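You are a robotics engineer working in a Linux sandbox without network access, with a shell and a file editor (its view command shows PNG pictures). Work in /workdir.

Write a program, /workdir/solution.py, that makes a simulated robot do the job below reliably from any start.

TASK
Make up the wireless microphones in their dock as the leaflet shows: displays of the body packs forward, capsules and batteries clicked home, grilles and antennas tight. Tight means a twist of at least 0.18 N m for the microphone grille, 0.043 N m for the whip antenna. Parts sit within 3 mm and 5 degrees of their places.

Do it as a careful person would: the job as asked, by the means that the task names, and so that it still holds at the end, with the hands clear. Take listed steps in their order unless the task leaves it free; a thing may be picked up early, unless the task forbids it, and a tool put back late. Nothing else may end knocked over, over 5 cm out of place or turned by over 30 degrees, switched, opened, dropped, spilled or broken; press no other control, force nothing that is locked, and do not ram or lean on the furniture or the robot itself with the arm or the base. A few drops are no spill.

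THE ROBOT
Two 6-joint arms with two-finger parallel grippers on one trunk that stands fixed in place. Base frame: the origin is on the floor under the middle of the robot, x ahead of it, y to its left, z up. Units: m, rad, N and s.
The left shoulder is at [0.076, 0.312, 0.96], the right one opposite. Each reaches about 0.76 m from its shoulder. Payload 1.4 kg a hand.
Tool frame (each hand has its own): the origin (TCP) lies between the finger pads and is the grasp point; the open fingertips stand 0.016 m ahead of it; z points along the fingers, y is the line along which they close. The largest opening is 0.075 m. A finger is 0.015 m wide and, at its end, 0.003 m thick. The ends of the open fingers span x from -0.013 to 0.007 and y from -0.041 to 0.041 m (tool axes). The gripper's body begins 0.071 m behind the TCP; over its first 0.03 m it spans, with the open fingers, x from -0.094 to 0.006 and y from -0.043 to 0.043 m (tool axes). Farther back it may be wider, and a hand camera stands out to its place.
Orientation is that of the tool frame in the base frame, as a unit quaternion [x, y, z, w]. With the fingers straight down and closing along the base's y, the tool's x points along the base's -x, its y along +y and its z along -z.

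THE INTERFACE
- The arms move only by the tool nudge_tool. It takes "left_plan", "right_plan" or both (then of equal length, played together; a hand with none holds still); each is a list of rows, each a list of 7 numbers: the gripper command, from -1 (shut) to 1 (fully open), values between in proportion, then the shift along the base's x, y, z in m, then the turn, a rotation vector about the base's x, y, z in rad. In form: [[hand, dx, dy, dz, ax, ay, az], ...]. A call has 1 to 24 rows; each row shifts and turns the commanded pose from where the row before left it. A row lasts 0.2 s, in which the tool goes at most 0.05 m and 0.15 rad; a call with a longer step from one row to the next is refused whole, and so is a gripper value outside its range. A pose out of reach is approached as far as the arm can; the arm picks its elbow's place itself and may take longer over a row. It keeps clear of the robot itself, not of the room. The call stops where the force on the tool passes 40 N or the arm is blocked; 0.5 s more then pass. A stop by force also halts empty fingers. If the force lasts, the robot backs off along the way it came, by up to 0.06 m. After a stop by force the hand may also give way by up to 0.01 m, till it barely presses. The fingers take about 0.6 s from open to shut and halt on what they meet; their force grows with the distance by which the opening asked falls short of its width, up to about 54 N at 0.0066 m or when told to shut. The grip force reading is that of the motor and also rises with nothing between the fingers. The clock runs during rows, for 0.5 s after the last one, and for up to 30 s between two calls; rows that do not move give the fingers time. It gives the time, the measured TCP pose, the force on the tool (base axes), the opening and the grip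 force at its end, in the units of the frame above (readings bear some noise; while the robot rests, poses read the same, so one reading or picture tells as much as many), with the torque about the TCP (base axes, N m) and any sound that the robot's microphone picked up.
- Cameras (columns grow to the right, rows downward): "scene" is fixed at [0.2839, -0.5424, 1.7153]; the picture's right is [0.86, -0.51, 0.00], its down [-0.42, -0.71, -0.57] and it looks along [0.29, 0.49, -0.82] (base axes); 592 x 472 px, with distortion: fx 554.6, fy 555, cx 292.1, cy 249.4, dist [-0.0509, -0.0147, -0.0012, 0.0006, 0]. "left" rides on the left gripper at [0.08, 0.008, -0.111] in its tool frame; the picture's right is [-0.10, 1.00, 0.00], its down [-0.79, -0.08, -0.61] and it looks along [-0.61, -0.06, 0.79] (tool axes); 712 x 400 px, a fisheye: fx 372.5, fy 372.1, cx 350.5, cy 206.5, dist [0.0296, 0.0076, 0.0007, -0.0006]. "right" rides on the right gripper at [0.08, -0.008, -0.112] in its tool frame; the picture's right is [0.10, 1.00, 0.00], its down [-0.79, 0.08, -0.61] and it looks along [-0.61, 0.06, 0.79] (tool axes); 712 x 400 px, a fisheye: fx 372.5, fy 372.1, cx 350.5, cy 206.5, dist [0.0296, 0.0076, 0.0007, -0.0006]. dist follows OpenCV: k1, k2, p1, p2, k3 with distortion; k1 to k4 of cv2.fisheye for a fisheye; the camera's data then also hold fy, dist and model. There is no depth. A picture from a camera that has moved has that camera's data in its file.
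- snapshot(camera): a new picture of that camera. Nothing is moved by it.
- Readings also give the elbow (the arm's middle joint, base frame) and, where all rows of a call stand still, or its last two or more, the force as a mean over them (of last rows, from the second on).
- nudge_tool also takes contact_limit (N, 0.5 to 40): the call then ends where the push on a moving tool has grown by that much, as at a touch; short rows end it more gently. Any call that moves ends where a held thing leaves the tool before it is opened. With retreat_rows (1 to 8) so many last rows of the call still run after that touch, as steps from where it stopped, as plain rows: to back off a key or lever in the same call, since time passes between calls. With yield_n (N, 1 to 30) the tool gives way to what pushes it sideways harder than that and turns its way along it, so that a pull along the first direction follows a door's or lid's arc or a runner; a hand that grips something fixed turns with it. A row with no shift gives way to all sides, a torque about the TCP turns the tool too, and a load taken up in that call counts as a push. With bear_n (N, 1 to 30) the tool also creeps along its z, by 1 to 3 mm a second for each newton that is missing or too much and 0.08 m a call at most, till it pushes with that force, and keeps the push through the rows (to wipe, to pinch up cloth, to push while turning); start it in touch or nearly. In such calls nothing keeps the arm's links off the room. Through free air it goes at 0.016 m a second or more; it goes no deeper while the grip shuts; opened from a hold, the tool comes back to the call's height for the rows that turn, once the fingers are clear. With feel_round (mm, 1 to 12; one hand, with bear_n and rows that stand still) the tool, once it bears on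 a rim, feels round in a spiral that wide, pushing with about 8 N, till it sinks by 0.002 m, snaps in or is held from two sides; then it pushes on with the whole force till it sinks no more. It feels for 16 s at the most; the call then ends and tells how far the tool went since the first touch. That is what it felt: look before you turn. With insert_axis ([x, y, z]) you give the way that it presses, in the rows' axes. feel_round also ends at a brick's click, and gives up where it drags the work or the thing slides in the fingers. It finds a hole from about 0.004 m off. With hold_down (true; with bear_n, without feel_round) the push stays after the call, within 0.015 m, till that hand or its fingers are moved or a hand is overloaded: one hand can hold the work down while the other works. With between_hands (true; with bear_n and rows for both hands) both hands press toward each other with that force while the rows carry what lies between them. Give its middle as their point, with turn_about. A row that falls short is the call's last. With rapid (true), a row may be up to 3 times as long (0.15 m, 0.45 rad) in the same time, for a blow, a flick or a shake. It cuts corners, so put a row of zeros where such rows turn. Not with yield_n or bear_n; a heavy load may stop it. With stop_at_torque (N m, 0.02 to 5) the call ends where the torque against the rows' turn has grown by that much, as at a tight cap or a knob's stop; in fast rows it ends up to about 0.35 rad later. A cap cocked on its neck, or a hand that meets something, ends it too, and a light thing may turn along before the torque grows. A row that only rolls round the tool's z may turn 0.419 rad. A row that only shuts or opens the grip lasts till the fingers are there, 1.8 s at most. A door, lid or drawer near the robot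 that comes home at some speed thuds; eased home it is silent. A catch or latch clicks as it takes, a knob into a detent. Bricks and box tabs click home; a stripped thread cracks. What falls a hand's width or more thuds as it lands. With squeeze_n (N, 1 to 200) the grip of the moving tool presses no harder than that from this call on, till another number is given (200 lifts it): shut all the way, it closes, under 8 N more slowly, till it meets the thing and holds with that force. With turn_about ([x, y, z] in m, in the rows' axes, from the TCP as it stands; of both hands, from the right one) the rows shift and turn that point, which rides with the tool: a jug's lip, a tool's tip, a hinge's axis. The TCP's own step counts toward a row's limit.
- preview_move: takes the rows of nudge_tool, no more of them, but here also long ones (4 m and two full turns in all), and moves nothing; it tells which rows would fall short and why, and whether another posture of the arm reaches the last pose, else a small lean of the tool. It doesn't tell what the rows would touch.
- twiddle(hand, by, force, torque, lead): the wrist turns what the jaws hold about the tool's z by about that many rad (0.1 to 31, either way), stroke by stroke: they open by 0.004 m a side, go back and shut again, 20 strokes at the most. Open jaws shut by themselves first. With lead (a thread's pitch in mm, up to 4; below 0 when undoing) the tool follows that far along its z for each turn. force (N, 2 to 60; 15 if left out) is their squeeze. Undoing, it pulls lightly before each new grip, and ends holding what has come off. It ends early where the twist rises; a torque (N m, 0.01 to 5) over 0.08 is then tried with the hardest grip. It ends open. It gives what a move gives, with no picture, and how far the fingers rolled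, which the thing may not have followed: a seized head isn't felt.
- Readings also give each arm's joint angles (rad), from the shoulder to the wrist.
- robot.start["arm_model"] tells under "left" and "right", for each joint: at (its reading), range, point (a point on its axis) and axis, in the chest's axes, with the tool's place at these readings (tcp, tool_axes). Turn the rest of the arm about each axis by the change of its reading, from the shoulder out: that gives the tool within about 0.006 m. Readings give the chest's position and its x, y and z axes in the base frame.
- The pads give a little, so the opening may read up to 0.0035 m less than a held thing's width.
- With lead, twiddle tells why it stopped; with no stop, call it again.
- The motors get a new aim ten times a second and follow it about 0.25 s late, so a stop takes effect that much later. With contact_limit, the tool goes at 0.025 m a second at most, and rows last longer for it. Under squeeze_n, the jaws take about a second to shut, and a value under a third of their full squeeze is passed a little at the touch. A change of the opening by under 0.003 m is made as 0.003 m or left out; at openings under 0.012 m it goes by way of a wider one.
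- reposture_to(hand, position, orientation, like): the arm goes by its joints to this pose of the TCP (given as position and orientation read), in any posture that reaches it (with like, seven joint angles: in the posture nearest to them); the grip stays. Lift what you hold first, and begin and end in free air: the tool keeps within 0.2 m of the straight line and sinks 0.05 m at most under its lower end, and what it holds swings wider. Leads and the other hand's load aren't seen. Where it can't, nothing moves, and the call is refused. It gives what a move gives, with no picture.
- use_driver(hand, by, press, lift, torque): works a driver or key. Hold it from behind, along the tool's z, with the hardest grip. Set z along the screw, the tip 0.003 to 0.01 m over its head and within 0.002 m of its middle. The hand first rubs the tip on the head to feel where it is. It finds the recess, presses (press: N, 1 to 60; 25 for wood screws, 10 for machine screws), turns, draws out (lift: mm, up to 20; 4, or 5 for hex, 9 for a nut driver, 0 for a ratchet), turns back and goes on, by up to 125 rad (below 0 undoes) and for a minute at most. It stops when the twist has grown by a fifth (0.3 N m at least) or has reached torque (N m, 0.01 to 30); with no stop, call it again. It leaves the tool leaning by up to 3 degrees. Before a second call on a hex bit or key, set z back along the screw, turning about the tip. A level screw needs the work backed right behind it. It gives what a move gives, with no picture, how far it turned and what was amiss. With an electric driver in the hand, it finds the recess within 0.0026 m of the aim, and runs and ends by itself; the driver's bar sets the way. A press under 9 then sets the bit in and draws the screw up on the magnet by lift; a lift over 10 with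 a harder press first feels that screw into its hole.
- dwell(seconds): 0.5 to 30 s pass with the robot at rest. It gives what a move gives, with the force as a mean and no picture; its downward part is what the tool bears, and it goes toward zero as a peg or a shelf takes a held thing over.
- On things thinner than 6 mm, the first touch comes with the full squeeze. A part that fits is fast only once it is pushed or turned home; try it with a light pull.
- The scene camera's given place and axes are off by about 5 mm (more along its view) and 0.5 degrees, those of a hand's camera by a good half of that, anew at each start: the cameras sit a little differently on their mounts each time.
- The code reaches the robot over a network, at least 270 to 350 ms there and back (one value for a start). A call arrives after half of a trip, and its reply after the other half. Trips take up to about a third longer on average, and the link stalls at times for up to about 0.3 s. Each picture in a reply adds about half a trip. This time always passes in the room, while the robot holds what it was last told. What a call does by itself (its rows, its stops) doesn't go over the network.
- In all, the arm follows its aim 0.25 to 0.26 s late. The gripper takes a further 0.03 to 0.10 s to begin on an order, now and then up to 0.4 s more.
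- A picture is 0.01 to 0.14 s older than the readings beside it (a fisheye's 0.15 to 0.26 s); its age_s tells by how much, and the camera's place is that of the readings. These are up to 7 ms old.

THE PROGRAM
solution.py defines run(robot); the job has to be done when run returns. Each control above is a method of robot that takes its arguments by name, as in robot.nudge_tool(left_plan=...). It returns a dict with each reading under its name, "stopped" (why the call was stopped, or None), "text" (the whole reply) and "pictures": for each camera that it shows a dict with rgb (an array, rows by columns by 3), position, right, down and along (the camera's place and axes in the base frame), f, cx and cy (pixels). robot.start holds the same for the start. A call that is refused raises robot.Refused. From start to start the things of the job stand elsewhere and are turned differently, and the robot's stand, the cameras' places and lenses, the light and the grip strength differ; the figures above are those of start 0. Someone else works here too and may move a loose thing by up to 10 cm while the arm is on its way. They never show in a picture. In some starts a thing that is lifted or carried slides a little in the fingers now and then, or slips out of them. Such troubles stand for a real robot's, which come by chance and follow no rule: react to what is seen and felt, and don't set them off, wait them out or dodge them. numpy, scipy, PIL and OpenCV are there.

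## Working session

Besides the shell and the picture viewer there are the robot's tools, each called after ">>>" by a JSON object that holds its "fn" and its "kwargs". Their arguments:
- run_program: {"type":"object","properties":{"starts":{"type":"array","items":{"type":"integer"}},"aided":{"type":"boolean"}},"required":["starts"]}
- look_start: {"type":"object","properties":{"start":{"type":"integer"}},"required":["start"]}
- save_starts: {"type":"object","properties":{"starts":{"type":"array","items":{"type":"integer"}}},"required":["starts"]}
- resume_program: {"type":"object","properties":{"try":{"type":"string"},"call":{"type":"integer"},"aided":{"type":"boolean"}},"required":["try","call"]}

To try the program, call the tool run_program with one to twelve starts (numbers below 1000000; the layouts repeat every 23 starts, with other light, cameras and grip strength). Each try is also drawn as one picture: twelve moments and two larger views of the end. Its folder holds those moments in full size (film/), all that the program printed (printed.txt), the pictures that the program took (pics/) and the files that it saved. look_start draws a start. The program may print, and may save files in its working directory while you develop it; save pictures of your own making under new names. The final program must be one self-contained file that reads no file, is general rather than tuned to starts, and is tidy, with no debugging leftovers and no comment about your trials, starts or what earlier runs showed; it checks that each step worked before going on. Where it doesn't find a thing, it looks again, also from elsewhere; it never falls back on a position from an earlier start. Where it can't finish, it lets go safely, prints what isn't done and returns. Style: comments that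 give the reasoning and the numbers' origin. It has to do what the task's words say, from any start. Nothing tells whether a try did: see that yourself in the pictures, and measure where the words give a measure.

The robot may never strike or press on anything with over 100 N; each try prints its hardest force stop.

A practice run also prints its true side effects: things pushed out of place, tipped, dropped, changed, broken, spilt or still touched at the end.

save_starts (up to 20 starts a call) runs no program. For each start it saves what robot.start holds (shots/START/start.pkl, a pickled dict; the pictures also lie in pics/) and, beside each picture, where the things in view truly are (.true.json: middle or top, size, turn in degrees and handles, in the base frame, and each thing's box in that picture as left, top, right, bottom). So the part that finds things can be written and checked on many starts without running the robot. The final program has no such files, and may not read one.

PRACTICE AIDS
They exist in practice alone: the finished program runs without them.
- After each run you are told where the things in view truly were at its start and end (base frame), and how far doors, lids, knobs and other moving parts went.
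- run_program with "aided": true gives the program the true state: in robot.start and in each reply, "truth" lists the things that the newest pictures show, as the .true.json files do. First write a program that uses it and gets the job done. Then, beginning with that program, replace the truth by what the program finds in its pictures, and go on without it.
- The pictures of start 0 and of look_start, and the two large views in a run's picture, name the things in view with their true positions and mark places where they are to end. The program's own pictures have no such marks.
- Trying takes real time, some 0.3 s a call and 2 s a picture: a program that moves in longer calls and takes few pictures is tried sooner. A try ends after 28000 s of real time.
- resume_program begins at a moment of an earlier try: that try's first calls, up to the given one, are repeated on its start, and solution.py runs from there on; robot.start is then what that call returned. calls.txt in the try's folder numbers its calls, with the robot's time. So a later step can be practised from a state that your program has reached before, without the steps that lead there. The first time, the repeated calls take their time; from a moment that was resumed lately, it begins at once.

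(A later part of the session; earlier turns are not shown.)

```bash
cd /workdir && cat src/c_vision2.py; cat dev/dbg.py; cat dev/offline.py; cat dev/t47.py
```

```text
# ----------------------------------------------------------------------------
# Finding things by colour and shape. A pose is rated by how much better the
# thing's colours explain the pixels it would cover than what is known so far.
# ----------------------------------------------------------------------------
UNEXPLAINED = 7.0  # the misfit granted to a pixel that is like nothing known
# For a pose: the evidence and the area in view, in pixels; the share of the thing that is in view; and
# the shares of that which have the thing's own colours and the table's.
Rating = namedtuple('Rating', 'evidence size shown match bare')


def tint(rgb):
    """Two hues and a brightness, on log scales: a shadow changes only the last."""
    c = np.log(np.asarray(rgb, np.float32) + 10)
    return np.stack([c[..., 0] - c[..., 1], c[..., 2] - c[..., 1], c.mean(-1)], -1)


def hue_miss(tints, hue, least, most):
    """The squared distance of seen hues from one that may be washed out or deepened by these factors."""
    r, b = tints[..., 0], tints[..., 1]
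    deep = np.clip((r * hue[..., 0] + b * hue[..., 1]) / (hue[..., 0] ** 2 + hue[..., 1] ** 2 + 1e-9), least, most)
    return (r - deep * hue[..., 0]) ** 2 + (b - deep * hue[..., 1]) ** 2


def misfit(tints, expected):
    """How badly seen tints fit expected ones, in squared spreads. The spreads are those of the parts in many pictures."""
    light = tints[..., 2] - expected[..., 2]
    # The hue of a dark thing is little more than the light's cast and the camera's grain.
    spread = 0.06 + 0.06 * np.hypot(expected[..., 0], expected[..., 1]) + 0.1 * np.maximum(4.5 - expected[..., 2], 0)
    return (hue_miss(tints, expected, 0.6, 1.35) / spread ** 2
            + ((light + 0.15) / 0.45) ** 2 + (np.maximum(np.abs(light + 0.15) - 0.6, 0) / 0.25) ** 2)


def table_in(view):
    """The picture's tints, brought to the usual exposure, and how badly each fits the table.

    The table's own hue is taken from the picture, since a bright exposure washes it out.
    """
    tints, usual = tint(view.smooth), tint(TABLE_COLOUR)
    green = tints[(tints[..., 0] < -0.1) & (tints[..., 1] < -0.05) & (tints[..., 2] > 4.2)]
    own = np.median(green[::7], 0) if len(green) > 0.03 * view.size.prod() else usual
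    tints[..., 2] += usual[2] - own[2]
    shade = np.maximum(np.abs(usual[2] - tints[..., 2] - 0.25) - 0.5, 0)
    return tints, hue_miss(tints, own, 0.85, 1.5) / 0.027 ** 2 + (shade / 0.1) ** 2


@cache
def swatches(shape):
    """Points spread evenly over a shape's outside, with their normals, the whole area, and their tints."""
    rng, solids = np.random.default_rng(0), [s for s in shape.solids if not s.flat]
    triangles = np.vstack([s.triangles for s in solids])
    owner = np.concatenate([[k] * len(s.triangles) for k, s in enumerate(solids)])
    normals = np.cross(triangles[:, 1] - triangles[:, 0], triangles[:, 2] - triangles[:, 0]) / 2
    normals *= np.sign(np.sum(normals * (triangles.mean(1) - [solids[k].corners.mean(0) for k in owner]), 1))[:, None]
    area = np.linalg.norm(normals, axis=1)
    picked = rng.choice(len(area), 4000, p=area / area.sum())
    points = np.einsum('nk,nkd->nd', rng.dirichlet(np.ones(3), len(picked)), triangles[picked])
    normals, colours = unit(normals[picked]), np.array([s.colour for s in solids])[owner[picked]]
    outside = np.array([not s.vague for s in solids])[owner[picked]]
    for solid in shape.solids:
        depth = ((points + (not solid.flat) * 0.1 * MM * normals) @ solid.normals.T - solid.offsets).max(1)
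        if solid.flat:
            colours[depth < 0.2 * MM] = solid.colour
            outside &= (depth > 0.2 * MM) | (not solid.vague)
        else:
            outside &= depth > 0
    points, normals, colours = points[outside], normals[outside], colours[outside]
    # Each next point is the one farthest from all before, so any leading share of them is spread evenly.
    order, apart = [0], np.full(len(points), np.inf)
    while len(order) < 400:
        apart = np.minimum(apart, np.linalg.norm(np.c_[points, 0.003 * normals] - np.r_[points[order[-1]], 0.003 * normals[order[-1]]], axis=1))
        order.append(apart.argmax())
    return points[order], normals[order], np.full(len(order), area.sum() * outside.mean()), tint(colours[order])


class Canvas:
    """A picture together with the best account of each pixel so far: how far off it is and how badly it fits."""

    def __init__(self, view):
        self.view = view
        self.tints, self.table = table_in(view)
        self.misfit, self.depth = np.minimum(self.table, UNEXPLAINED), np.full(self.table.shape, np.inf)

    @cached_property
    def sights(self):
        """Each pixel's ray in the camera's own axes, which stay true while its pose is fitted."""
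        return self.view.rays(np.stack(np.meshgrid(*map(np.arange, self.view.size)), -1)) @ self.view.T[:3, :3]

    def rays(self, at):
        return self.sights[at] @ self.view.T[:3, :3].T

    def under(self, pixels):
        """Row and column for each position, and whether it lies in the picture."""
        column, row = np.moveaxis(np.clip(np.rint(pixels), 0, self.view.size - 1).astype(int), -1, 0)
        return (row, column), self.view.shows(pixels, 1)

    def within(self, centre, radius):
        """The pixels whose rays pass through a ball."""
        to_centre = place(inverse(self.view.T), centre)
        along = self.sights @ to_centre
        return np.nonzero((to_centre @ to_centre - along ** 2 < radius ** 2) & (along > -radius))[0]

    def covered(self, shape, T):
        """The pixels that a body would cover, with its depth there."""
        near = self.within(place(T, shape.centre), shape.radius)
        depth = in_batches(lambda at: render(self.view.eye, self.rays(at), [(shape, T)])[0], 4000, near)
        front = depth < self.depth.flat[near]
        return near[front], depth[front]

    def grown(self, at, pixels):
        mask = np.zeros(self.depth.shape, np.uint8)
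        mask.flat[at] = 1
        return cv2.dilate(mask, cv2.getStructuringElement(cv2.MORPH_ELLIPSE, (2 * pixels + 1,) * 2)) > 0

    def paint(self, shape, T):
        """Let a known thing account for its pixels; the holder only for pale ones, since things stand in it."""
        at, depth = self.covered(shape, T)
        self.depth.flat[at] = depth
        self.misfit[self.grown(at, 2) & ((shape is not HOLDER) | (self.tints[..., 2] > 4.4))] = 0

    def blank(self, at, margin):
        """Leave out pixels that the robot may hide."""
        self.depth[self.grown(at, margin)] = 0

    def keep_to(self, outline):
        """Leave out what lies beyond the table, given points (x, y) that outline it."""
        on_level = self.view.on_level(self.rays(slice(None)), TABLE_Z)[:, :2]
        self.depth.flat[~inside(outline, on_level, -0.01)] = 0

    def gain(self, at, own, mottled=False):
        """The evidence in each pixel for a thing that has this misfit there. For a mottled one, any strange pixel counts."""
        so_far = self.misfit[at]
        return np.maximum((so_far - own) / UNEXPLAINED, np.where(so_far < UNEXPLAINED, -0.8, 0.6 * mottled - 0.3))

    def dabs(self, shape, poses, count):
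        """For a stack of poses: the swatches' places, the area in pixels that each shows, their distances and tints.

        Faces seen at a slant count for less than their area, since blur mixes them with their surroundings.
        """
        points, normals, areas, tints = (a[:count] for a in swatches(shape))
        points, normals = place(poses, points), normals @ poses[:, :3, :3].swapaxes(1, 2)
        sight = self.view.eye - points
        distance, facing = np.sqrt(np.einsum('pnd,pnd->pn', sight, sight)), np.einsum('pnd,pnd->pn', normals, sight)
        return points, np.maximum(facing, 0) ** 2 * areas / count * self.view.focal.prod() / distance ** 4, distance, tints

    def rate(self, shape, poses, count=400):
        points, area, distance, tints = self.dabs(shape, poses, count)
        at, in_picture = self.under(self.view.project(points))
        shown = area * (in_picture & (distance < self.depth[at]))
        own, table, size = misfit(self.tints[at], tints), self.table[at], shown.sum(1) + 1e-6
        return Rating(np.sum(shown * self.gain(at, own, shape.mottled), 1), size, size / (area.sum(1) + 1e-5),
                      np.sum(shown * (own < np.minimum(table, UNEXPLAINED)), 1) / size,
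                      np.sum(shown * (table < np.minimum(own, 4)), 1) / size)

    def stands_free(self, shape, T):
        """The share of a body's surroundings that is accounted for: it is low where the body is part of a larger one."""
        at = self.covered(shape, T)[0]
        around = self.grown(at, 5) & ~self.grown(at, 2)
        return np.mean(np.where(self.depth[around] == 0, 0.5, self.misfit[around] < UNEXPLAINED)) if around.any() else 0

    def search(self, shape, rest, allowed, rng):
        """The best poses, at up to six places, of a thing that rests in this way.

        Random poses are put where pixels have the thing's colours; the best at each place breeds, ever more finely.
        """
        coarse = (slice(None, None, 2),) * 2
        hues, shares = np.unique(swatches(shape)[3], axis=0, return_counts=True)
        hopeful = np.any([self.gain(coarse, misfit(self.tints[coarse], hue)) > 0.3 for hue in hues[shares > 0.15 * shares.sum()]], 0)
        rows, columns = np.nonzero(hopeful & (self.depth[coarse] > 0))
        xy = self.view.on_level(self.view.rays(2 * np.c_[columns, rows]), TABLE_Z + place(rest, shape.centre)[2])[:, :2]
        xy = xy[allowed(xy)]
        if not len(xy):
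            return np.zeros((0, 4, 4))
        # One seed for each cell of the table, so that small patches get as many tries as large ones.
        xy = xy[np.unique(np.rint(xy / (0.15 * shape.radius)), axis=0, return_index=True)[1]]
        count = min(20 * len(xy), 3000)
        tries = np.c_[xy[rng.integers(len(xy), size=count)], rng.uniform(0, 2 * np.pi, count)]

        def evidence(tries, swatch_count):
            poses = resting(shape, rest, tries[..., :2], tries[..., 2]).reshape(-1, 4, 4)
            return self.rate(shape, poses, swatch_count).evidence.reshape(tries.shape[:-1])

        first, best = evidence(tries, 60), []
        while len(best) < 6 and first.max() > 0:
            best.append(tries[first.argmax()])
            first[np.linalg.norm(tries[:, :2] - best[-1][:2], axis=1) < 0.6 * shape.radius] = 0
        best = np.reshape(best, (-1, 3))
        for swatch_count, step in ((80, 0.8), (80, 0.5), (120, 0.3), (200, 0.16), (200, 0.09), (400, 0.05)):
            young = best[:, None] + step * np.array([0.3 * shape.radius, 0.3 * shape.radius, 0.7]) * rng.normal(size=(50, 3))
            young[:, 0] = young[:, 1] = best
            young[:, 1::4, 2] += np.pi
            best = young[np.arange(len(best)), evidence(young, swatch_count).argmax(1)]
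        return resting(shape, rest, best[:, :2], best[:, 2])


# ---------------- development helpers (not in the final program) ----------------
import pickle, time, os
np.set_printoptions(precision=1, suppress=True, linewidth=200)
TRUE_SHAPES = {'charging dock': DOCK, 'parts holder': HOLDER, 'microphone handle': HANDLE, 'red channel ring': RED_RING,
               'blue channel ring': BLUE_RING, 'microphone capsule': CAPSULE, 'microphone grille': GRILLE, 'whip antenna': ANTENNA,
               'slim battery': BATTERY, 'black body pack': BLACK_PACK, 'beige body pack': BEIGE_PACK, 'leaflet': LEAFLET}
def true_pose(t):
    shape = TRUE_SHAPES[t['name']]; yaw = t['yaw'] * DEG
    if shape is LEAFLET: return shift(*t['centre'][:2], TABLE_Z) @ rot_z(yaw) @ shift(0, -0.0965, 0)
    if t['tilt'] < 20:
        return shift(*t['centre'][:2], t['foot_top_z'][0]) @ rot_z(yaw) @ shift(-shape.centre[0], -shape.centre[1], 0)
    return resting(shape, RESTS[shape][0], t['centre'], yaw + {HANDLE: 90, CAPSULE: 0, BATTERY: -90, ANTENNA: 0}[shape] * DEG)
def things_from_truth(world, truth):
    for t in truth:
        shape = TRUE_SHAPES.get(t['name'])
        if shape and not any(x.shape is shape and np.linalg.norm(x.middle[:2] - t['centre'][:2]) < .02 + .1*(x.shape is LEAFLET) for x in world.things):
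            x = next(x for x in world.lost if x.shape is shape); world.lost.remove(x); world.things.append(x); x.rest_on(None, true_pose(t), RESTING)
def overlay(view, bodies, count, scale=2):
    im = cv2.resize(view.rgb, None, fx=scale, fy=scale, interpolation=cv2.INTER_CUBIC)
    e = Edges(view, bodies, range(count), 2.5)
    if len(e.owner):
        for u in (view.project(e.points(bodies)) + 0.5) * scale - 0.5:
            cv2.circle(im, (int(round(u[0] * 8)), int(round(u[1] * 8))), 5, (255, 255, 0), -1, cv2.LINE_8, 3)
    return im[::-1, ::-1] if view.fisheye else im
LIVE = not os.path.exists('NOTES.md')
class Spy:
    """Wraps the robot: logs calls."""
    def __init__(s, robot):
        s.r = robot; s.start = robot.start; s.Refused = robot.Refused; s.n = 0; s.truth = robot.start.get('truth'); s.t = 0
        if LIVE: s.f = open('log.pkl', 'wb'); pickle.dump(s.start, s.f)
    def __getattr__(s, name):
        def call(**kw):
            if LIVE and s.t > CAP[0]: raise SystemExit('time cap')
            r = getattr(s.r, name)(**kw); s.n += 1
            if name == 'preview_move':
                if 'short by' in r['text']: print('   [%d] preview: %s' % (s.n, r['text'][:300].replace('\n', ' | ')))
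                if LIVE: pickle.dump((s.n, name, kw, r, LOOKS[0] + 1), s.f)
                return r
            s.truth = r.get('truth'); s.last = r
            if name == 'snapshot': s.picture = r['pictures'][kw['camera']]
            if LIVE: pickle.dump((s.n, name, kw, {k: v for k, v in r.items() if k != 'pictures'}, LOOKS[0] + 1), s.f); s.f.flush()
            s.t = r.get('time', s.t)
            extra = [l for l in r['text'].split('\n') if 'short' in l or not l.startswith(('time', 'left', 'right', 'chest', 'taken'))]
            if name == 'nudge_tool' and (r['stopped'] or any(w in r['text'] for w in ('sound', 'short', 'heard', 'click'))): print('   [%d] %s' % (s.n, ' | '.join(extra)[:400]))
            return r
        return call
LOOKS, CAP = [0], [4600]
_look = World.look
def look_logged(self, arm=None):
    t0 = time.process_time(); before = {t: t.T for t in self.things}
    seen = _look(self, arm); LOOKS[0] += 1; k = LOOKS[0]; view = self.view; side = arm.side if arm else 'scene'
    a = arm or self.arms[0]
    bodies = [(t.shape, t.T) for t in self.things] + a.bodies()[::-1] + a.partner.bodies()
    os.makedirs('ov' if LIVE else '/tmp/ov', exist_ok=True)
    cv2.imwrite(('ov/%03d.jpg' if LIVE else '/tmp/ov/%03d.jpg') % k, overlay(view, bodies, len(self.things) + 2)[..., ::-1])
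    if LIVE: pickle.dump(dict(picture=self.robot.picture, T=view.T, bodies=[(s.name, T) for s, T in bodies], truth=self.robot.truth, width=a.width, side=side), open('ov/%03d.pkl' % k, 'wb'))
    bad = ['%s %.0f/%.2f' % (f.shape.name, n, a) for f, (n, a) in seen.items() if n > 8 and a < 0.6]
    news = ['-' + t.name for t in before if t not in self.things] + ['+' + t.name for t in self.things if t not in before] + ['~' + t.name for t in self.things if t in before and t.loose and not same_pose(t.shape, before[t], t.T, .008)]
    print('   look %d [%d] %s %.1fs' % (k, self.robot.n, side, time.process_time() - t0), 'poor:' + ', '.join(bad) if bad else '', ' '.join(news) if k > 2 else '')
    return seen
World.look = look_logged
def vs_truth(world, thing):
    c = [t for t in world.robot.truth or [] if TRUE_SHAPES.get(t['name']) is thing.shape]
    if not c: return 'no truth'
    t = min(c, key=lambda t: np.linalg.norm(t['centre'] - thing.middle))
    return 'true %s c=%s z=%s yaw %s tilt %s; est-true %s' % (thing.name, t['centre'], t['foot_top_z'], t['yaw'], t['tilt'], (thing.middle - t['centre']) * 1e3)
def _ids(robot):
    ids = {k: v for k, v in globals().items() if isinstance(v, (Shape, Grasps, Fit)) or (isinstance(v, type) and v.__module__ == Shape.__module__)}
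    ids.update({'f0': FINGERS[0], 'f1': FINGERS[1], 'robot': robot}); ids.update({'fit%d' % i: f for i, f in enumerate(FITS.values())}); return ids
def checkpoint(robot, obj):
    back = {id(v): k for k, v in _ids(robot).items()}
    class P(pickle.Pickler):
        def persistent_id(s, o): return back.get(id(o))
    obj.world.view = None; obj.looks = LOOKS[0]
    if LIVE:
        with open('ck%d.pkl' % robot.n, 'wb') as f: P(f).dump(obj)
    print('CHECKPOINT', robot.n)
def restore(robot, run, n):
    import glob; ids = _ids(robot)
    class U(pickle.Unpickler):
        def persistent_load(s, k): return ids[k]
    robot.n = n
    job = U(open(glob.glob('/workdir/runs/%s*/ck%d.pkl' % (run, n))[0], 'rb')).load(); LOOKS[0] = getattr(job, 'looks', 0)
    return job
def tr(world, *things):
    out = []
    for thing in things:
        c = [t for t in world.robot.truth or [] if TRUE_SHAPES.get(t['name']) is thing.shape]
        t = min(c, key=lambda t: np.linalg.norm(t['centre'] - thing.middle)) if c else None
        out.append('%s(%.0f %.0f %.0f y%.0f t%.0f)' % (thing.name[:6], *np.array(t['centre']) * 1e3, t['yaw'], t['tilt']) if t else '-')
    return ' '.join(out)
import builtins
_OUT = []
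def print(*a, **k):
    if not _OUT: _OUT.append(open('dbg.txt', 'w', buffering=1) if LIVE else None)
    builtins.print(*a, file=_OUT[0])
MISS = []; CHI = []
_learn = Lag.learn
def learn_logged(self, q, lean, lag, travelled):
    MISS.append(np.r_[travelled, jacobian(self.side, q)[:3] @ (self.at(q, lean) - lag) * 1e3]); return _learn(self, q, lean, lag, travelled)
Lag.learn = learn_logged
def lag_report(w):
    M = np.array(MISS); print('chi2 percentiles', np.percentile(CHI or [0], [50, 90, 97, 99, 99.8]))
    for lo, hi in ((0, .03), (.03, .3), (.3, 9)):
        m = M[(M[:, 0] >= lo) & (M[:, 0] < hi)]
        if len(m): print('moves %.2f-%.2f: n=%d rms' % (lo, hi, len(m)), np.sqrt((m[:, 1:] ** 2).mean(0)), 'max', np.abs(m[:, 1:]).max(0))
    for a in w.arms: print(a.side, a.lag.estimate.x[:24].reshape(4, 6) * 1e3)
# offline world from a saved start
import sys,pickle,json,glob
sys.path[:0]=['dev']
def load(*extra):
    G={}
    src=''.join(open(f).read() for f in sorted(glob.glob('/workdir/src/[a-y]_*.py'))+['/workdir/dev/dbg.py',*extra])
    open('/tmp/all.py','w').write(src); exec(compile(src,'/tmp/all.py','exec'),G); G['World'].look=G['_look']; return G
def read_log(d):
    f=open(d+'/log.pkl','rb'); out=[]
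    while True:
        try: out.append(pickle.load(f))
        except (EOFError,pickle.UnpicklingError): return out[0],out[1:]
class Tape:
    """Plays a run's replies back, whatever is asked."""
    class Refused(Exception): pass
    def __init__(s,run,at=0):
        s.d=sorted(glob.glob(f'/workdir/runs/{run}*'))[-1]; s.start,log=read_log(s.d); s.log=[e for e in log if e[0]>at]
    def __getattr__(s,name):
        def call(**kw):
            if not s.log: raise SystemExit('tape ended')
            n,nm,k,r,look=s.log.pop(0)
            if nm!=name: raise SystemExit('tape diverged at %d'%n)
            return dict(r,pictures={k['camera']:pickle.load(open(f'{s.d}/ov/{look:03d}.pkl','rb'))['picture']} if nm=='snapshot' else {})
        return call
class Fake:
    class Refused(Exception): pass
    def __init__(s,n):
        s.start=pickle.load(open(f'/workdir/shots/{n}/start.pkl','rb'))
        s.truth=[t for c in ('scene','left','right') for t in json.load(open(f'/workdir/shots/{n}/pics/000_{c}.true.json'))['things']]
# t47.py RUN ck name looks.. : from a checkpoint, replay only these looks with the present source; `name` counts as fallen
from offline import *
import builtins
G=load(); globals().update(G); run,ck,name=sys.argv[1],int(sys.argv[2]),sys.argv[3]; d=sorted(glob.glob(f'runs/{run}*'))[-1]
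start,log=read_log(d); G['print']=builtins.print
robot=Spy(Tape(run,ck)); job=restore(robot,run,ck); w=job.world
ts=[t for t in w.things+w.lost if t.name==name]
for t in ts: t.fell=True
for want in map(int,sys.argv[4:]):
    i=next(i for i,e in enumerate(log) if e[1]=='snapshot' and e[4]==want); side=log[i][2]['camera']
    r=next(e[3] for e in log[:i][::-1] if e[1]=='nudge_tool')
    for a in w.arms: a.take(r); a.goal=a.q
    w.robot=Spy(Tape(run,log[i][0]-1)); w.robot.n=log[i][0]-1; LOOKS[0]=want-1
    seen=G['look_logged'](w,next((a for a in w.arms if a.side==side),None))
    for t in ts: builtins.print('     ',t in w.things,(t.middle*1e3).round(),t.T[:3,2].round(2),seen.get(t))
```

```bash
cd /workdir && cat src/b_shapes.py
```

```text
# ----------------------------------------------------------------------------
# Shapes: convex solids, given in mm, that serve both to predict what a camera
# sees and to keep the hands clear of things
# ----------------------------------------------------------------------------
class Solid:
    """A convex solid. `trust` weighs its edges in a fit; a `flat` one is only a print on another.

    Only on large pale things do the `creases` between two faces show well enough to be used. The colour of
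    a `vague` one can't be relied on: bright metal mirrors the table, and holes and thin rods show what is behind.
    """

    def __init__(self, corners, colour, rounding=(0, 0), trust=1.0, flat=False, creases=False, tapered=False, vague=False):
        corners = np.asarray(corners, float) * MM
        hull = ConvexHull(corners)
        face, planes = np.full(len(hull.equations), -1), []
        for i, plane in enumerate(hull.equations):
            if face[i] < 0:
                face[(hull.equations[:, :3] @ plane[:3] > 1 - 1e-7) & (face < 0)] = len(planes)
                planes.append(plane)
        planes = np.array(planes)
        self.normals, self.offsets = planes[:, :3], -planes[:, 3]
        edges = np.array([(*np.delete(hull.simplices[i], k), face[i], face[j])
                          for i in range(len(face)) for k, j in enumerate(hull.neighbors[i])
                          if face[i] < face[j]])
        self.ends, self.faces = corners[edges[:, :2]], edges[:, 2:]
        self.sharp = np.prod(self.normals[self.faces], 1).sum(1) < 0.5
        self.corners, self.triangles = corners, corners[hull.simplices]
        self.centre = (corners.max(0) + corners.min(0)) / 2
        self.half = corners.max(0) - self.centre
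        self.radius = np.linalg.norm(corners - self.centre, axis=1).max()
        self.rounding, self.tapered, self.vague = np.array(rounding) * MM, tapered, vague
        self.colour, self.trust, self.flat, self.creases = np.array(colour, float), trust, flat, creases

    def hits(self, origin, rays):
        """Which rays meet the solid, how far off, and on which face."""
        to_centre = self.centre - origin
        along = rays @ to_centre
        near = np.nonzero((to_centre @ to_centre - along ** 2 < self.radius ** 2) & (along > -self.radius))[0]
        slope = rays[near] @ self.normals.T
        slope[np.abs(slope) < 1e-12] = 1e-12
        reach = (self.offsets - self.normals @ origin) / slope
        entry = np.where(slope < 0, reach, -np.inf)
        face = entry.argmax(1)
        first = entry[np.arange(len(near)), face]
        met = (first > 0) & (first < np.where(slope > 0, reach, np.inf).min(1))
        return near[met], first[met], face[met]

    def outline(self, eye):
        a, b = (self.normals @ eye > self.offsets)[self.faces].T
        return self.ends[(a != b) | (a & b & self.sharp & self.creases)]

    def distance(self, points):
        """Signed distance to the solid's bounding box, rounded in plan and all over; if `tapered`, to its faces too."""
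        in_plan, all_over = self.rounding
        d = np.abs(points - self.centre) - self.half + all_over
        x, y = d[..., 0] + in_plan, d[..., 1] + in_plan
        r = np.hypot(np.maximum(x, 0), np.maximum(y, 0)) + np.minimum(np.maximum(x, y), 0) - in_plan
        z = d[..., 2]
        boxed = np.hypot(np.maximum(r, 0), np.maximum(z, 0)) + np.minimum(np.maximum(r, z), 0) - all_over
        return np.maximum(boxed, (points @ self.normals.T - self.offsets).max(-1)) if self.tapered else boxed


def loop(half_x, half_y, corner, z, at=(0, 0), steps=6):
    a = (np.arange(4 * steps) + 0.5) * np.pi / (2 * steps)
    r = corner / np.sqrt(np.cos(np.pi / (4 * steps)))  # the polygon straddles the true arc
    return np.c_[at[0] + np.sign(np.cos(a)) * (half_x - corner) + r * np.cos(a),
                 at[1] + np.sign(np.sin(a)) * (half_y - corner) + r * np.sin(a), np.full(4 * steps, z)]


def lathe(profile, colour, at=(0, 0), **options):
    options.setdefault('rounding', (max(r for r, _ in profile), 0))
    return Solid(np.vstack([loop(r, r, r, z, at) for r, z in profile]), colour, **options)


def tube(radius, z0, z1, colour, **options):
    return lathe([(radius, z0), (radius, z1)], colour, **options)


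def block(half_x, half_y, corner, z0, z1, colour, **options):
    corners = [loop(half_x, half_y, corner, z, steps=3) for z in (z0, z1)]
    return Solid(np.vstack(corners), colour, (corner, 0), **options)


def brick(xs, ys, zs, colour, **options):
    return Solid([(x, y, z) for x in xs for y in ys for z in zs], colour, **options)


def spot(radius, z, colour, **options):
    return tube(radius, z - 0.05, z + 0.05, colour, flat=True, **options)


def patch(xs, ys, z, colour, **options):
    return brick(xs, ys, (z - 0.05, z + 0.05), colour, flat=True, **options)


def skin(solids, spacing):
    """Points spread over the solids; `spacing` gives their distance at each place."""
    rng = np.random.default_rng(0)
    triangles = np.vstack([s.triangles for s in solids if not s.flat])
    area = np.linalg.norm(np.cross(triangles[:, 1] - triangles[:, 0], triangles[:, 2] - triangles[:, 0]), axis=1)
    picked = triangles[rng.choice(len(area), 3000, p=area / area.sum())]
    edges = np.vstack([s.ends[s.sharp] for s in solids if not s.flat])
    along = np.linspace(0.1, 0.9, 9)[:, None, None]
    pool = np.vstack([triangles.reshape(-1, 3), (edges[:, 0] * along + edges[:, 1] * (1 - along)).reshape(-1, 3),
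                      np.einsum('nk,nkd->nd', rng.dirichlet(np.ones(3), len(picked)), picked)])
    points = []
    while len(pool):
        points.append(pool[0])
        pool = pool[np.linalg.norm(pool - pool[0], axis=1) > spacing(pool[0])]
    return np.array(points)


class Shape:
    """A `mottled` shape shows many other colours besides those of its solids."""

    def __init__(self, name, solids, mottled=False):
        self.name, self.solids, self.mottled = name, solids, mottled
        low = np.min([s.centre - s.half for s in solids], 0)
        high = np.max([s.centre + s.half for s in solids], 0)
        self.centre, self.size = (low + high) / 2, high - low
        self.radius = max(np.linalg.norm(s.centre - self.centre) + s.radius for s in solids)
        self.skin = skin(solids, lambda p: max(6 * MM, self.radius / 8))

    def distance(self, points):
        return np.min([s.distance(points) for s in self.solids if not s.flat], 0)


# Sizes and colours are measured from close pictures of the parts. Each part's frame has its origin in
# the middle of its foot and z up its length, as it stands when assembled.
TABLE_Z = 0.742
TABLE_COLOUR = np.array([130.0, 165.0, 139.0])
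GOLD, HOLE, BLACK = (165, 140, 58), (42, 43, 45), (38, 39, 36)
SOCKETS, POCKETS, DOCK_TOP = ((-122, 8), (-46, 8)), ((30, 8), (112, 8)), 46

# The label strip lies along the dock's -y side; its coloured squares tell the channels apart. The lit
# walls of the holes blur their rims, so these count for little.
DOCK = Shape('dock', [block(161.8, 49.6, 10, 0, DOCK_TOP, (166, 171, 175), creases=True),
                      patch((-152, 152), (-45.3, -21.5), DOCK_TOP, (75, 75, 77))]
             + [spot(16, DOCK_TOP, HOLE, at=at, trust=0.2) for at in SOCKETS]
             + [patch((x - 33.5, x + 33.5), (y - 12.5, y + 16.4), DOCK_TOP, HOLE, trust=0.2) for x, y in POCKETS]
             + [patch((x + 9.2, x + 21.5), (-40.5, -26.3), DOCK_TOP + 0.1, colour)
                for x, colour in ((-122, (195, 72, 67)), (-46, (70, 118, 195)), (112, (212, 197, 169)))])
HOLDER = Shape('holder', [block(84.3, 28.2, 4, 0, 15.7, (208, 208, 203), creases=True)], mottled=True)
HANDLE = Shape('handle', [lathe([(14.3, 0), (14.9, 0.6), (17.1, 135)], (70, 73, 73)),
                          lathe([(12.5, 135), (12.5, 154), (11, 156)], (155, 160, 155)), tube(4.6, 156, 163, GOLD)])
RED_RING = Shape('red ring', [tube(17.7, 0, 11.8, (205, 75, 62)), spot(13.5, 11.8, (90, 80, 62), trust=0.5, vague=True)])
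BLUE_RING = Shape('blue ring', [tube(17.7, 0, 11.8, (68, 118, 200)), spot(13.5, 11.8, (58, 85, 95), trust=0.5, vague=True)])
RINGS = (RED_RING, BLUE_RING)
CAPSULE = Shape('capsule', [lathe([(9.6, 0), (10.3, 0.7), (10.3, 7.8)], (50, 53, 49)),
                            lathe([(10.2, 7.8), (10.2, 24.3), (8.9, 26)], GOLD), spot(8.4, 26, (125, 130, 110), trust=0.5, vague=True)])
GRILLE = Shape('grille', [lathe([(17.5, 13), (20.6, 17), (23, 23), (23.6, 31), (23.1, 39), (21, 46), (15.3, 52), (4, 56)],
                                (62, 65, 69), rounding=(7, 16)), tube(17.3, 0, 13, (82, 102, 87), trust=0.3, vague=True)])
ANTENNA = Shape('antenna', [lathe([(6.55, 8), (6.55, 35), (2.7, 44)], BLACK, tapered=True),
                            tube(2, 44, 84, BLACK, vague=True), tube(2.8, 84, 90, BLACK, vague=True),
                            tube(6.4, 0, 8, (140, 155, 148), trust=0.4, vague=True)])
BATTERY = Shape('battery', [block(18.1, 7.1, 2, 0, 48.4, (215, 215, 211)), block(18.1, 7.1, 2, 48.4, 61.6, (230, 108, 70))])


def body_pack(name, colour, rim):
    """The display is on the -y face and the belt clip on the +y face. The display's black `rim` shows only on a pale pack."""
    body = [loop(32 - bevel, 12 - bevel, 4.2 - bevel, z, steps=3) for bevel, z in ((0.6, 0), (0, 0.6), (0, 80.8), (1.2, 82))]
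    return Shape(name, [Solid(np.vstack(body), colour, (4.2, 0)), tube(2.8, 82, 88.4, GOLD, at=(22, 0)),
                        patch((-27.5, 9.5), (-7.2, 7.2), 82, np.multiply(colour, 0.4)),
                        brick((-21.3 - rim, 21.3 + rim), (-12.1, -12), (57.4 - rim, 74.4 + rim), (122, 138, 108), flat=True),
                        brick((-11.1, 11.1), (12, 15.5), (2, 69), (110, 132, 116), trust=0.5, vague=True)])


BLACK_PACK, BEIGE_PACK = body_pack('black pack', (50, 56, 52), 0), body_pack('beige pack', (192, 174, 128), 1.5)

# The gripper, in the tool frame. A finger's y counts from its pad.
HAND_COLOUR = (38, 38, 38)


def finger(sign):
    def section(z, back, inner, outer):
        return [(x, sign * y, z) for x in (6.5, back) for y in (inner, outer)]
    tip, kink = section(16.5, -3.5, 0, 2.5), section(-8, -22.5, 1, 8)
    root = section(-49, -54, 4.4, 25) + section(-60, -62, 4.8, 25)
    slide = brick((-94, 5), (0, sign * 25), (-72, -60), HAND_COLOUR, trust=0)
    return Shape('finger', [Solid(tip + kink, HAND_COLOUR), Solid(kink + root, HAND_COLOUR, trust=0), slide])


FINGERS = [finger(-1), finger(1)]
PALM = Shape('palm', [brick((-94, 6), (-45, 45), (-101, -60), HAND_COLOUR, trust=0)])
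FINGER_SKINS = [skin(f.solids, lambda p: 4 * MM + 0.14 * np.linalg.norm(p)) for f in FINGERS]
PALM_SKIN = skin(PALM.solids, lambda p: 18 * MM)


def lying(height_mm, rise=0.0, spin=0.0):
    """A part on its side with its top along x and its axis so high at its foot."""
    return shift(0, 0, height_mm * MM) @ rot_y(np.pi / 2 - rise) @ rot_z(spin)


def upside_down(shape):
    return shift(0, 0, shape.size[2]) @ rot_x(np.pi)


# How each part may safely be put down (the handle's taper lifts its top a little), and how else it may
# come to lie when it falls.
UPRIGHT = np.eye(4)
RESTS = {HANDLE: [lying(15, 2 / 135)], CAPSULE: [lying(10), UPRIGHT], ANTENNA: [lying(6.4)],
         BATTERY: [lying(7, 0, np.pi / 2), UPRIGHT]}
FALLEN_PACK = [lying(12, 0, np.pi / 2), lying(15.7, 0, -np.pi / 2), lying(32), lying(32, 0, np.pi)]
FALLS = {CAPSULE: [upside_down(CAPSULE)], GRILLE: [lying(17, 0.2)], BLACK_PACK: FALLEN_PACK, BEIGE_PACK: FALLEN_PACK,
         BATTERY: [upside_down(BATTERY), lying(18.1)], **dict.fromkeys(RINGS, [lying(17.7)])}
ROUND = (HANDLE, *RINGS, CAPSULE, GRILLE, ANTENNA)
ANTENNA_HOLES = shift(np.array([-62, -22, 22, 62]) * MM, 0, 4 * MM)  # in the holder, whichever way round it is


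def same_pose(shape, A, B, within):
    """Whether two poses of a shape are about the same, but for its symmetry."""
    across = angle_between(A[:3, 0], B[:3, 0])
    across = 0 if shape in ROUND else min(across, np.pi - across) if shape in (BATTERY, HOLDER) else across
    return (np.linalg.norm(place(A, shape.centre) - place(B, shape.centre)) < within
            and max(across, angle_between(A[:3, 2], B[:3, 2])) < 25 * DEG)


def resting(shape, rest, xy, heading):
    """The pose of a part that rests in this way with its middle over a point of the table."""
    middle, xy = place(rest, shape.centre), np.asarray(xy)
    return shift(xy[..., 0], xy[..., 1], TABLE_Z) @ rot_z(heading) @ shift(-middle[0], -middle[1], 0) @ rest
```

```bash
cd /workdir
cat > dev/t50.py <<'E'
# index of looks that show a thing held in the looking hand
from offline import *
import builtins
G=load(); globals().update(G); print=builtins.print
SH={s.name:s for s in STOCK}
out=[]
for f in sorted(glob.glob('runs/054*/ov/*.pkl')):
    try: d=pickle.load(open(f,'rb'))
    except Exception: continue
    if d['side']=='scene': continue
    names=[n for n,_ in d['bodies']]; n=names.index('finger'); tool=d['bodies'][n+2][1]
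    for i,(nm,T) in enumerate(d['bodies'][:n]):
        s=SH[nm]
        if s in LARGE: continue
        p=place(inverse(T)@tool,np.array([[0,k*d['width']/2,z] for k in (-1,1) for z in (0,.006,.012)]))
        dd=s.distance(p).reshape(2,3).min(1)
        if dd.max()<1*MM: out.append((f,i,nm))
pickle.dump(out,open('dev/held.pkl','wb'))
from collections import Counter
print(len(out),Counter(o[2] for o in out))
E
export OPENBLAS_NUM_THREADS=1 PYTHONPATH=$PYTHONPATH:dev; time python3 dev/t50.py; grep -h retrace runs/054*/dbg.txt | awk '{print $2,$3}' | sed 's/ 0\..*//' | sort | uniq -c; grep -n "def bodies" -A8 src/d_arm.py
```

```text
912 Counter({'handle': 154, 'antenna': 128, 'capsule': 121, 'battery': 114, 'grille': 109, 'black pack': 82, 'beige pack': 70, 'blue ring': 68, 'red ring': 66})
      1 antenna
      5 battery
     39 beige pack
      2 black pack
      5 blue ring
      7 capsule
     30 grille
      7 red ring
308:    def bodies(self, T=None, width=None):
309-        """The hand's shapes with their poses, as it is now or for another tool pose and opening."""
310-        T, width = self.T if T is None else T, self.width if width is None else width
311-        return [(PALM, T)] + [(shape, T @ shift(0, sign * width / 2, 0)) for shape, sign in zip(FINGERS, (-1, 1))]
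312-
313-    def balls(self, frames=None):
314-        """Centres and radii of balls that enclose the camera, its strut, the gripper's motor, the wrist's and the links.
315-
316-        Their sizes are fitted to the places at which previews say that the arms would meet.
real	0m29.131s
user	0m7.452s
sys	0m2.174s
```

```bash
cd /workdir && cat src/a_geometry.py | sed -n 1,110p
```

```text
from collections import namedtuple
from contextlib import contextmanager
from functools import cache, cached_property, partial
from itertools import islice, product

import cv2
import numpy as np
from scipy.spatial import ConvexHull
from scipy.spatial.distance import cdist
from scipy.spatial.transform import Rotation

# ----------------------------------------------------------------------------
# Poses: 4 x 4 matrices, or stacks of them
# ----------------------------------------------------------------------------
MM = 0.001
DEG = np.pi / 180
UP = np.array([0.0, 0.0, 1.0])


def shift(*xyz):
    p = np.asarray(xyz[0], float) if len(xyz) == 1 else np.stack(np.broadcast_arrays(*xyz), -1)
    T = np.zeros(p.shape[:-1] + (4, 4)) + np.eye(4)
    T[..., :3, 3] = p
    return T


def turn(axis, angle):
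    angle = np.asarray(angle, float)
    i, j = (axis + 1) % 3, (axis + 2) % 3
    T = np.zeros(angle.shape + (4, 4)) + np.eye(4)
    T[..., i, i] = T[..., j, j] = np.cos(angle)
    T[..., j, i] = np.sin(angle)
    T[..., i, j] = -np.sin(angle)
    return T


def rot_x(angle):
    return turn(0, angle)


def rot_y(angle):
    return turn(1, angle)


def rot_z(angle):
    return turn(2, angle)


def pose(R, p):
    T = shift(p)
    T[..., :3, :3] = R
    return T


def inverse(T):
    R = np.swapaxes(T[..., :3, :3], -1, -2)
    return pose(R, -(R @ T[..., :3, 3:])[..., 0])


def place(T, points):
    return np.asarray(points, float) @ np.swapaxes(T[..., :3, :3], -1, -2) + (
        T[..., None, :3, 3] if T.ndim > 2 else T[:3, 3])


def unit(v):
    v = np.asarray(v, float)
    return v / (np.linalg.norm(v, axis=-1, keepdims=True) + 1e-12)


def small_move(d):
    """The pose of a shift d[:3] and a rotation vector d[3:]."""
    return pose(Rotation.from_rotvec(d[3:]).as_matrix(), d[:3])


def gap(A, B):
    """Shift and rotation vector, in base axes, that lead from pose B to pose A."""
    return np.r_[A[:3, 3] - B[:3, 3], Rotation.from_matrix(A[:3, :3] @ B[:3, :3].T).as_rotvec()]


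def moved(T, d):
    """T after a shift and a turn about its own origin, both in base axes."""
    return pose(Rotation.from_rotvec(d[3:]).as_matrix() @ T[:3, :3], T[:3, 3] + d[:3])


def wrap(angle):
    return (angle + np.pi) % (2 * np.pi) - np.pi


def inside(outline, xy, margin=0.0):
    """Whether points lie that far within the convex hull of an outline's points."""
    sides = ConvexHull(outline).equations
    return np.all([xy @ side[:2] + side[2] < -margin for side in sides], 0)


def in_batches(function, size, *arrays):
    """Apply a function to a few rows of the arrays at a time, which takes far less memory."""
    return np.concatenate([function(*(a[k:k + size] for a in arrays)) for k in range(0, len(arrays[0]), size)] or [[]])


def angle_between(a, b):
    return np.arccos(np.clip(np.sum(unit(a) * unit(b), -1), -1, 1))


# ----------------------------------------------------------------------------
# The arm. The numbers are those of robot.start["arm_model"]: a turntable,
# three parallel joints (shoulder, elbow, pitch), a sideways joint and a roll.
# ----------------------------------------------------------------------------
BASE = {'left': np.array([0.06, 0.3, 0.96]), 'right': np.array([0.06, -0.3, 0.96])}
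SHOULDER_OUT, UPPER_ARM, FOREARM, WRIST_LINK = 0.02, 0.264, 0.2522, 0.0738
ELBOW_BEND = 0.2402
```

```bash
cd /workdir && grep -H retrace runs/054*/dbg.txt runs/05[0-3]*/dbg.txt runs/047*/dbg.txt | sed 's/runs.0\(..\)_start\([0-9]*\)[^:]*: *retrace/\1:\2/' | tr -s ' ' | awk '{ if ($0 ~ /beige/ && NR%3) next; print }' | cut -c1-90 | paste - - | head -90
```

```text
54:115 red ring 0.63 -> 0.60 [ 2.8 -0.5 -5.8 27.6 -61.6 -33. ]	54:116 capsule 0.63 -> 0.57 [ 1.8 -0. -1.8 0.2 31. 3.4]
54:116 grille 0.63 -> 0.47 [ 9.1 0.2 -7.9 -3.6 235.6 5.2]	54:116 grille 0.63 -> 0.36 [ 0.8 -0.2 -1.5 -1.6 -358.8 5.3]
54:116 beige pack 0.28 -> 0.46 [ 1.9 -0.4 28.9 7.2 4.2 8.7]	54:116 beige pack 0.54 -> 0.53 [ 24.7 0.4 -7.9 -14.7 338. -23.5]
54:116 beige pack 0.60 -> 0.53 [ 25.8 1.6 -9. -26. 342. -10.9]	54:117 red ring 0.63 -> 0.73 [ 1.9 0.1 -0.6 -2.5 76.6 1.2]
54:117 grille 0.54 -> 0.43 [ 0.7 0.3 -4.3 -0.6 -74.9 -1.9]	54:117 grille 0.65 -> 0.72 [-0.4 -1.3 0.3 -5.5 1.8 2.2]
54:117 antenna 0.65 -> 0.67 [ 11.7 0.1 -14.7 -7.1 31.9 8.9]	54:118 red ring 0.63 -> 0.71 [ 4.5 -0.5 -8.9 -4.2 112.1 4.7]
54:118 red ring 0.63 -> 0.75 [ -3.3 0.2 2.6 -4.1 -122.6 5.1]	54:118 blue ring 0.61 -> 0.69 [ 3.1 0. -1.5 -11.8 263.8 16.4]
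54:118 beige pack 0.61 -> 0.47 [ 4. 0.4 -2.8 -4.4 19.7 4.7]	54:118 grille 0.61 -> 0.63 [ -0.4 -1. -0.3 -15.6 5.6 0.2]
54:118 black pack 0.63 -> 0.48 [ 0.2 -1.1 -4.5 10.9 -54.5 41.2]	54:118 beige pack 0.54 -> 0.39 [ 0.5 0.2 -4. -4.3 -91.3 11.2]
54:118 beige pack 0.50 -> 0.37 [ 4.4 -0.1 -30.4 -39.6 363.2 12.9]	54:118 beige pack 0.53 -> 0.31 [ -8.8 -0.4 -7. 18.7 -63.3 18. ]
54:118 battery 0.42 -> 0.48 [-0.3 -0.3 -2.3 19. -4.6 -5.2]	54:118 battery 0.42 -> 0.49 [-0.3 -0.2 -2.2 18.4 -4.7 -5. ]
54:119 red ring 0.64 -> 0.61 [ -0.5 0. 0.9 2.1 -12.2 2.6]	54:119 blue ring 0.62 -> 0.47 [ -0.3 -0. 1.6 -4.4 -197.6 3.3]
54:119 capsule 0.65 -> 0.58 [ 6.3 0.7 3.2 -10.3 321.5 -7. ]	54:119 black pack 0.64 -> 0.59 [ 12. -1.1 7.7 15.4 179.3 2.3]
54:119 beige pack 0.64 -> 0.34 [ -8.3 0.3 -12.5 -27.3 68.9 11.8]	54:119 beige pack 0.55 -> 0.39 [ 8.7 -0.2 -23.8 -1.3 371. -4.8]
54:119 beige pack 0.57 -> 0.40 [ 7.9 0.1 -22.9 -13.6 327. -8.1]	54:119 battery 0.61 -> 0.93 [-1.1 0.4 1.3 -4.8 8.7 -2.8]
54:121 grille 0.64 -> 0.46 [ 4.2 -0.6 -11.1 12. -83. -12.1]	54:121 battery 0.62 -> 0.68 [ 0.7 -1.4 1.2 12. -4.6 -0.9]
54:123 red ring 0.53 -> 0.46 [ 6.5 0.8 -12.8 -3.7 -25.1 4.9]	54:123 capsule 0.63 -> 0.42 [ 12.5 0.2 -1.5 -2.2 207.1 4. ]
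54:123 beige pack 0.51 -> 0.44 [ 9.2 -1.8 -10.3 -33.1 25.8 -23.3]	54:123 beige pack 0.48 -> 0.47 [ 10.4 -2.4 -11.2 -31. -6.5 -21.8]
54:124 grille 0.61 -> 0.69 [-0.6 -1. -0. -8.6 11.1 3.8]	54:124 grille 0.35 -> 0.32 [ 13.6 0.9 -12.3 -7.2 8.2 4.5]
54:124 grille 0.35 -> 0.25 [ 24.4 0.5 -15. -0.1 -216. -3.2]	54:124 grille 0.37 -> 0.40 [ 17.7 -0.1 -14.6 -14.3 108.2 18.6]
54:124 grille 0.37 -> 0.36 [ 30.9 -1. -20.7 15.4 -28.3 -9.5]	54:124 grille 0.40 -> 0.31 [ 10. 0.1 1.6 7.5 101.7 -7.7]
54:124 grille 0.39 -> 0.36 [ 12.6 -1.6 -11.3 -2.7 -82.3 2.5]	54:124 grille 0.39 -> 0.32 [ 25.1 0.1 -20.6 -1.4 -277.9 -2. ]
54:124 grille 0.42 -> 0.29 [ 20.5 -1.6 4.4 1.3 426.6 0.9]	54:124 grille 0.37 -> 0.30 [ 18.9 0.1 -14.6 -10.2 143.4 8. ]
54:124 grille 0.37 -> 0.33 [ 15.7 0.6 -14.9 2.5 -589.3 3.2]	54:124 grille 0.40 -> 0.36 [ 19.4 -0.3 6.5 -2.5 364. -5.2]
54:124 grille 0.35 -> 0.33 [ 19.8 0.1 -14.4 -8.8 199.9 9.7]	54:124 grille 0.35 -> 0.37 [ 17.1 -0.3 -20.7 -12. -118. 8.2]
54:124 grille 0.42 -> 0.40 [ 0.7 0.2 18.2 0.7 -336.1 1.1]	54:124 grille 0.28 -> 0.35 [ 19.7 0. -13.6 -11.4 210.7 9.8]
54:124 grille 0.28 -> 0.38 [ 22.2 -0.3 -25.1 -5.2 44.6 4.9]	54:124 grille 0.41 -> 0.47 [ 21.9 -1.3 9.7 -5.8 235. 4.7]
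54:124 grille 0.33 -> 0.31 [ 19. 0.4 -13. -15.4 195. 16.3]	54:124 grille 0.33 -> 0.35 [ 25.6 0.8 -19.7 -2.1 -258.1 2.3]
54:125 grille 0.64 -> 0.73 [ -0.2 -1.6 -0.2 -18.9 2.1 -5.3]	54:125 grille 0.64 -> 0.67 [ 0.1 -0.6 -0.2 -9.9 -0.4 0.2]
54:126 red ring 0.63 -> 0.67 [ -0.1 0.1 -0.5 -6.5 -30.7 7.5]	54:126 blue ring 0.54 -> 0.44 [ 5.2 0.7 -8.7 -4.2 30. 5.5]
54:126 blue ring 0.56 -> 0.64 [ 1.6 -0.1 0.8 6.9 101.2 -10.4]	54:126 blue ring 0.56 -> 0.66 [ 1.6 0.1 -0.1 -0.8 214.6 3.2]
54:126 capsule 0.58 -> 0.26 [ 10.6 -0.1 -14.8 -0.6 119.4 -2.6]	54:126 capsule 0.58 -> 0.38 [ 9.4 -0.1 -13.8 1.4 384.1 2.9]
54:126 capsule 0.61 -> 0.40 [ 5.8 -0.4 -8.1 -0.6 151.5 -1.7]	54:126 grille 0.54 -> 0.61 [ -0.1 -1. -0.4 -15.3 -1.1 0.6]
54:126 beige pack 0.63 -> 0.61 [ 3.8 0.4 -1. -4.4 23.3 -3.6]	54:126 battery 0.57 -> 0.68 [ 0. -0.2 0.3 10.3 0.6 -1.4]
54:128 capsule 0.63 -> 0.60 [-1.3 0.1 1.8 -0.5 50.4 -2.1]	54:128 grille 0.63 -> 0.76 [-1.4 0.1 2.3 2.5 3.1 2.7]
51:96 black pack 0.64 -> 0.58 [ 18.9 -0.2 -5. 16.3 135.7 31.1]	51:96 black pack 0.58 -> 0.51 [ 10.2 1.6 -10.1 5.9 9.8 5.3]
51:96 black pack 0.61 -> 0.62 [ 8.5 -0.8 -6.4 4.2 29.7 10.6]	51:96 black pack 0.64 -> 0.52 [ 8.8 0.2 -16.2 -15.6 -54.8 -14.9]
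51:96 beige pack 0.61 -> 0.49 [ 13.1 -0.3 -11.5 5.9 62.5 -17.1]	52:96 black pack 0.61 -> 0.37 [ 6.1 -1.2 -9.7 16.2 -89.3 4.9]
52:96 black pack 0.61 -> 0.39 [ 7.6 2.7 -9.7 -30.7 -61. 7.5]	52:96 black pack 0.48 -> 0.44 [ 9.8 -0.3 -6.1 3.6 65.6 8.4]
53:94 red ring 0.61 -> 0.59 [ -0.5 0.1 -1. 4.1 -130.8 -2. ]	
```

```bash
cd /workdir && cat > dev/t51.py <<'E'
# test of ranking candidates for a slid thing. t51.py variant N
from offline import *
import builtins
G=load(); globals().update(G); print=builtins.print
SH={s.name:s for s in STOCK}; held=pickle.load(open('dev/held.pkl','rb')); rng=np.random.default_rng(1)
def case(f,i):
    d=pickle.load(open(f,'rb')); names=[n for n,_ in d['bodies']]; n=names.index('finger'); B=d['bodies']
    view=View(d['picture'],d['T']); tool=B[n+2][1]
    scr=[(SH[nm],T) for k,(nm,T) in enumerate(B[:n]) if k!=i]+[(s,T) for s,(_,T) in zip([FINGERS[1],FINGERS[0],PALM,PALM,FINGERS[0],FINGERS[1]],B[n:])]+[(TRUNK,np.eye(4))]
    return view,SH[B[i][0]],B[i][1],tool,scr
def outlined(canvas,shape,T,poses,screens,wide):
    view=canvas.view
    edges=Edges(view,[(shape,T)],[0],6.0)
    points=place(poses,edges.local); pixels=view.project(points)
    at,inp=canvas.under(pixels)
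    shown=edges.weight*inp*(np.linalg.norm(points-view.eye,axis=2)<canvas.depth[at]+2*MM)
    along=edges.normals[:,::-1]*[1,-1]
    across,beside=(view.colours(pixels+wide*w)-view.colours(pixels-wide*w) for w in (edges.normals,along))
    size=np.linalg.norm(across,axis=2)
    if V&1: size=np.where(edges.change.any(1),np.maximum(np.sum(across*edges.change,2),0)**2/(size+1e-6),size)
    s=np.minimum(size/25,1)
    if V&2: s=np.minimum(np.maximum(size-np.linalg.norm(beside,axis=2),0)/25,1)
    return (shown*s).sum(1)/(shown.sum(1)+0.15*edges.weight.sum())
def retrace(view,shape,T,tool,screens):
    local=inverse(tool)@T; down=-tool[2,:3]*[1,0,1]
    N=1500
    if V<0: ds=SLIDE_IN_HAND*2.3*rng.uniform(-2,2,(600,6))
    else:
        ds=spread_of((3,0,3),(0,8,0))*rng.normal(size=(N,6)); ds[:,:3]+=down*rng.uniform(0,.035,(N,1))
    poses=np.array([tool@small_move(d)@local for d in ds])
    canvas,trials=Canvas(view),[]
    for body in screens:
        at,depth=canvas.covered(*body); canvas.depth.flat[at]=depth
    evidence=canvas.rate(shape,poses,150).evidence if V<0 or V==8 else outlined(canvas,shape,T,poses,screens,W)
    if V>0 and V&4:
        r=canvas.rate(shape,poses,60); evidence=evidence*(0.3+r.match)
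    pixels=view.project(place(poses,shape.skin[::10]))
    while len(trials)<10 and evidence.max()>-np.inf:
        best=evidence.argmax(); trials.append(fit_alone(view,shape,poses[best],spread_of(1.0,1.0 if V<0 else 2.5),screens))
        evidence[np.abs(pixels-pixels[best]).max((1,2))<6]=-np.inf
    return trials
def err(shape,A,B): return np.linalg.norm(place(A,shape.centre)-place(B,shape.centre))*1e3,angle_between(A[:3,2],B[:3,2])/DEG
if __name__=='__main__':
  V=int(sys.argv[1]); W=float(sys.argv[3]) if len(sys.argv)>3 else 3; res={}; t0=time.time(); r2=np.random.default_rng(5)
  for k in r2.permutation(len(held))[:int(sys.argv[2])]:
    f,i,nm=held[k]; view,shape,T,tool,scr=case(f,i)
    down=-tool[2,:3]*[1,0,1]; d=spread_of((1.5,0,1.5),(0,5,0))*r2.normal(size=6); d[:3]+=down*r2.uniform(0,.03)
    _,l0,a0=fit_alone(view,shape,T,spread_of(.3,.3),scr)
    if a0<.5 or l0<10: continue
    T0=tool@inverse(small_move(d))@inverse(tool)@T
    trials=retrace(view,shape,T0,tool,scr); best=max(trials,key=lambda t:t[2]*np.sqrt(t[1]))
    e=err(shape,best[0],T); among=min(err(shape,t[0],T)[0] for t in trials)
    res.setdefault(nm,[]).append((e[0]<3,among<3,e[0]>=3 and best[2]>.6,e[0]>=6 and best[2]>.6))
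  print('V',V,'W',W,'%.0fs'%(time.time()-t0),'all',np.sum(sum(res.values(),[]),0),'of',len(sum(res.values(),[])),{k[:5]:'%d/%d'%(np.sum(v,0)[0],len(v)) for k,v in sorted(res.items())})
E
export OPENBLAS_NUM_THREADS=1 PYTHONPATH=$PYTHONPATH:dev; (for v in -1 8 1; do python3 dev/t51.py $v 90; done) & (for v in 2 3 6; do python3 dev/t51.py $v 90; done); wait
```

```text
V 2 W 3 166s all [79 87  9  2] of 88 {'anten': '10/11', 'batte': '16/16', 'beige': '6/7', 'black': '9/10', 'blue ': '10/10', 'capsu': '11/12', 'grill': '9/9', 'handl': '5/10', 'red r': '3/3'}
V -1 W 3 176s all [13 18 13  8] of 88 {'anten': '0/11', 'batte': '9/16', 'beige': '0/7', 'black': '0/10', 'blue ': '2/10', 'capsu': '1/12', 'grill': '0/9', 'handl': '0/10', 'red r': '1/3'}
V 3 W 3 126s all [77 87 11  2] of 88 {'anten': '10/11', 'batte': '16/16', 'beige': '7/7', 'black': '8/10', 'blue ': '9/10', 'capsu': '10/12', 'grill': '9/9', 'handl': '5/10', 'red r': '3/3'}
V 8 W 3 121s all [45 56 22  9] of 88 {'anten': '1/11', 'batte': '13/16', 'beige': '4/7', 'black': '7/10', 'blue ': '9/10', 'capsu': '6/12', 'grill': '0/9', 'handl': '2/10', 'red r': '3/3'}
V 6 W 3 120s all [74 86 14  2] of 88 {'anten': '9/11', 'batte': '16/16', 'beige': '6/7', 'black': '8/10', 'blue ': '9/10', 'capsu': '10/12', 'grill': '9/9', 'handl': '4/10', 'red r': '3/3'}
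V 1 W 3 115s all [73 86 15  5] of 88 {'anten': '9/11', 'batte': '15/16', 'beige': '6/7', 'black': '8/10', 'blue ': '10/10', 'capsu': '9/12', 'grill': '9/9', 'handl': '4/10', 'red r': '3/3'}
```

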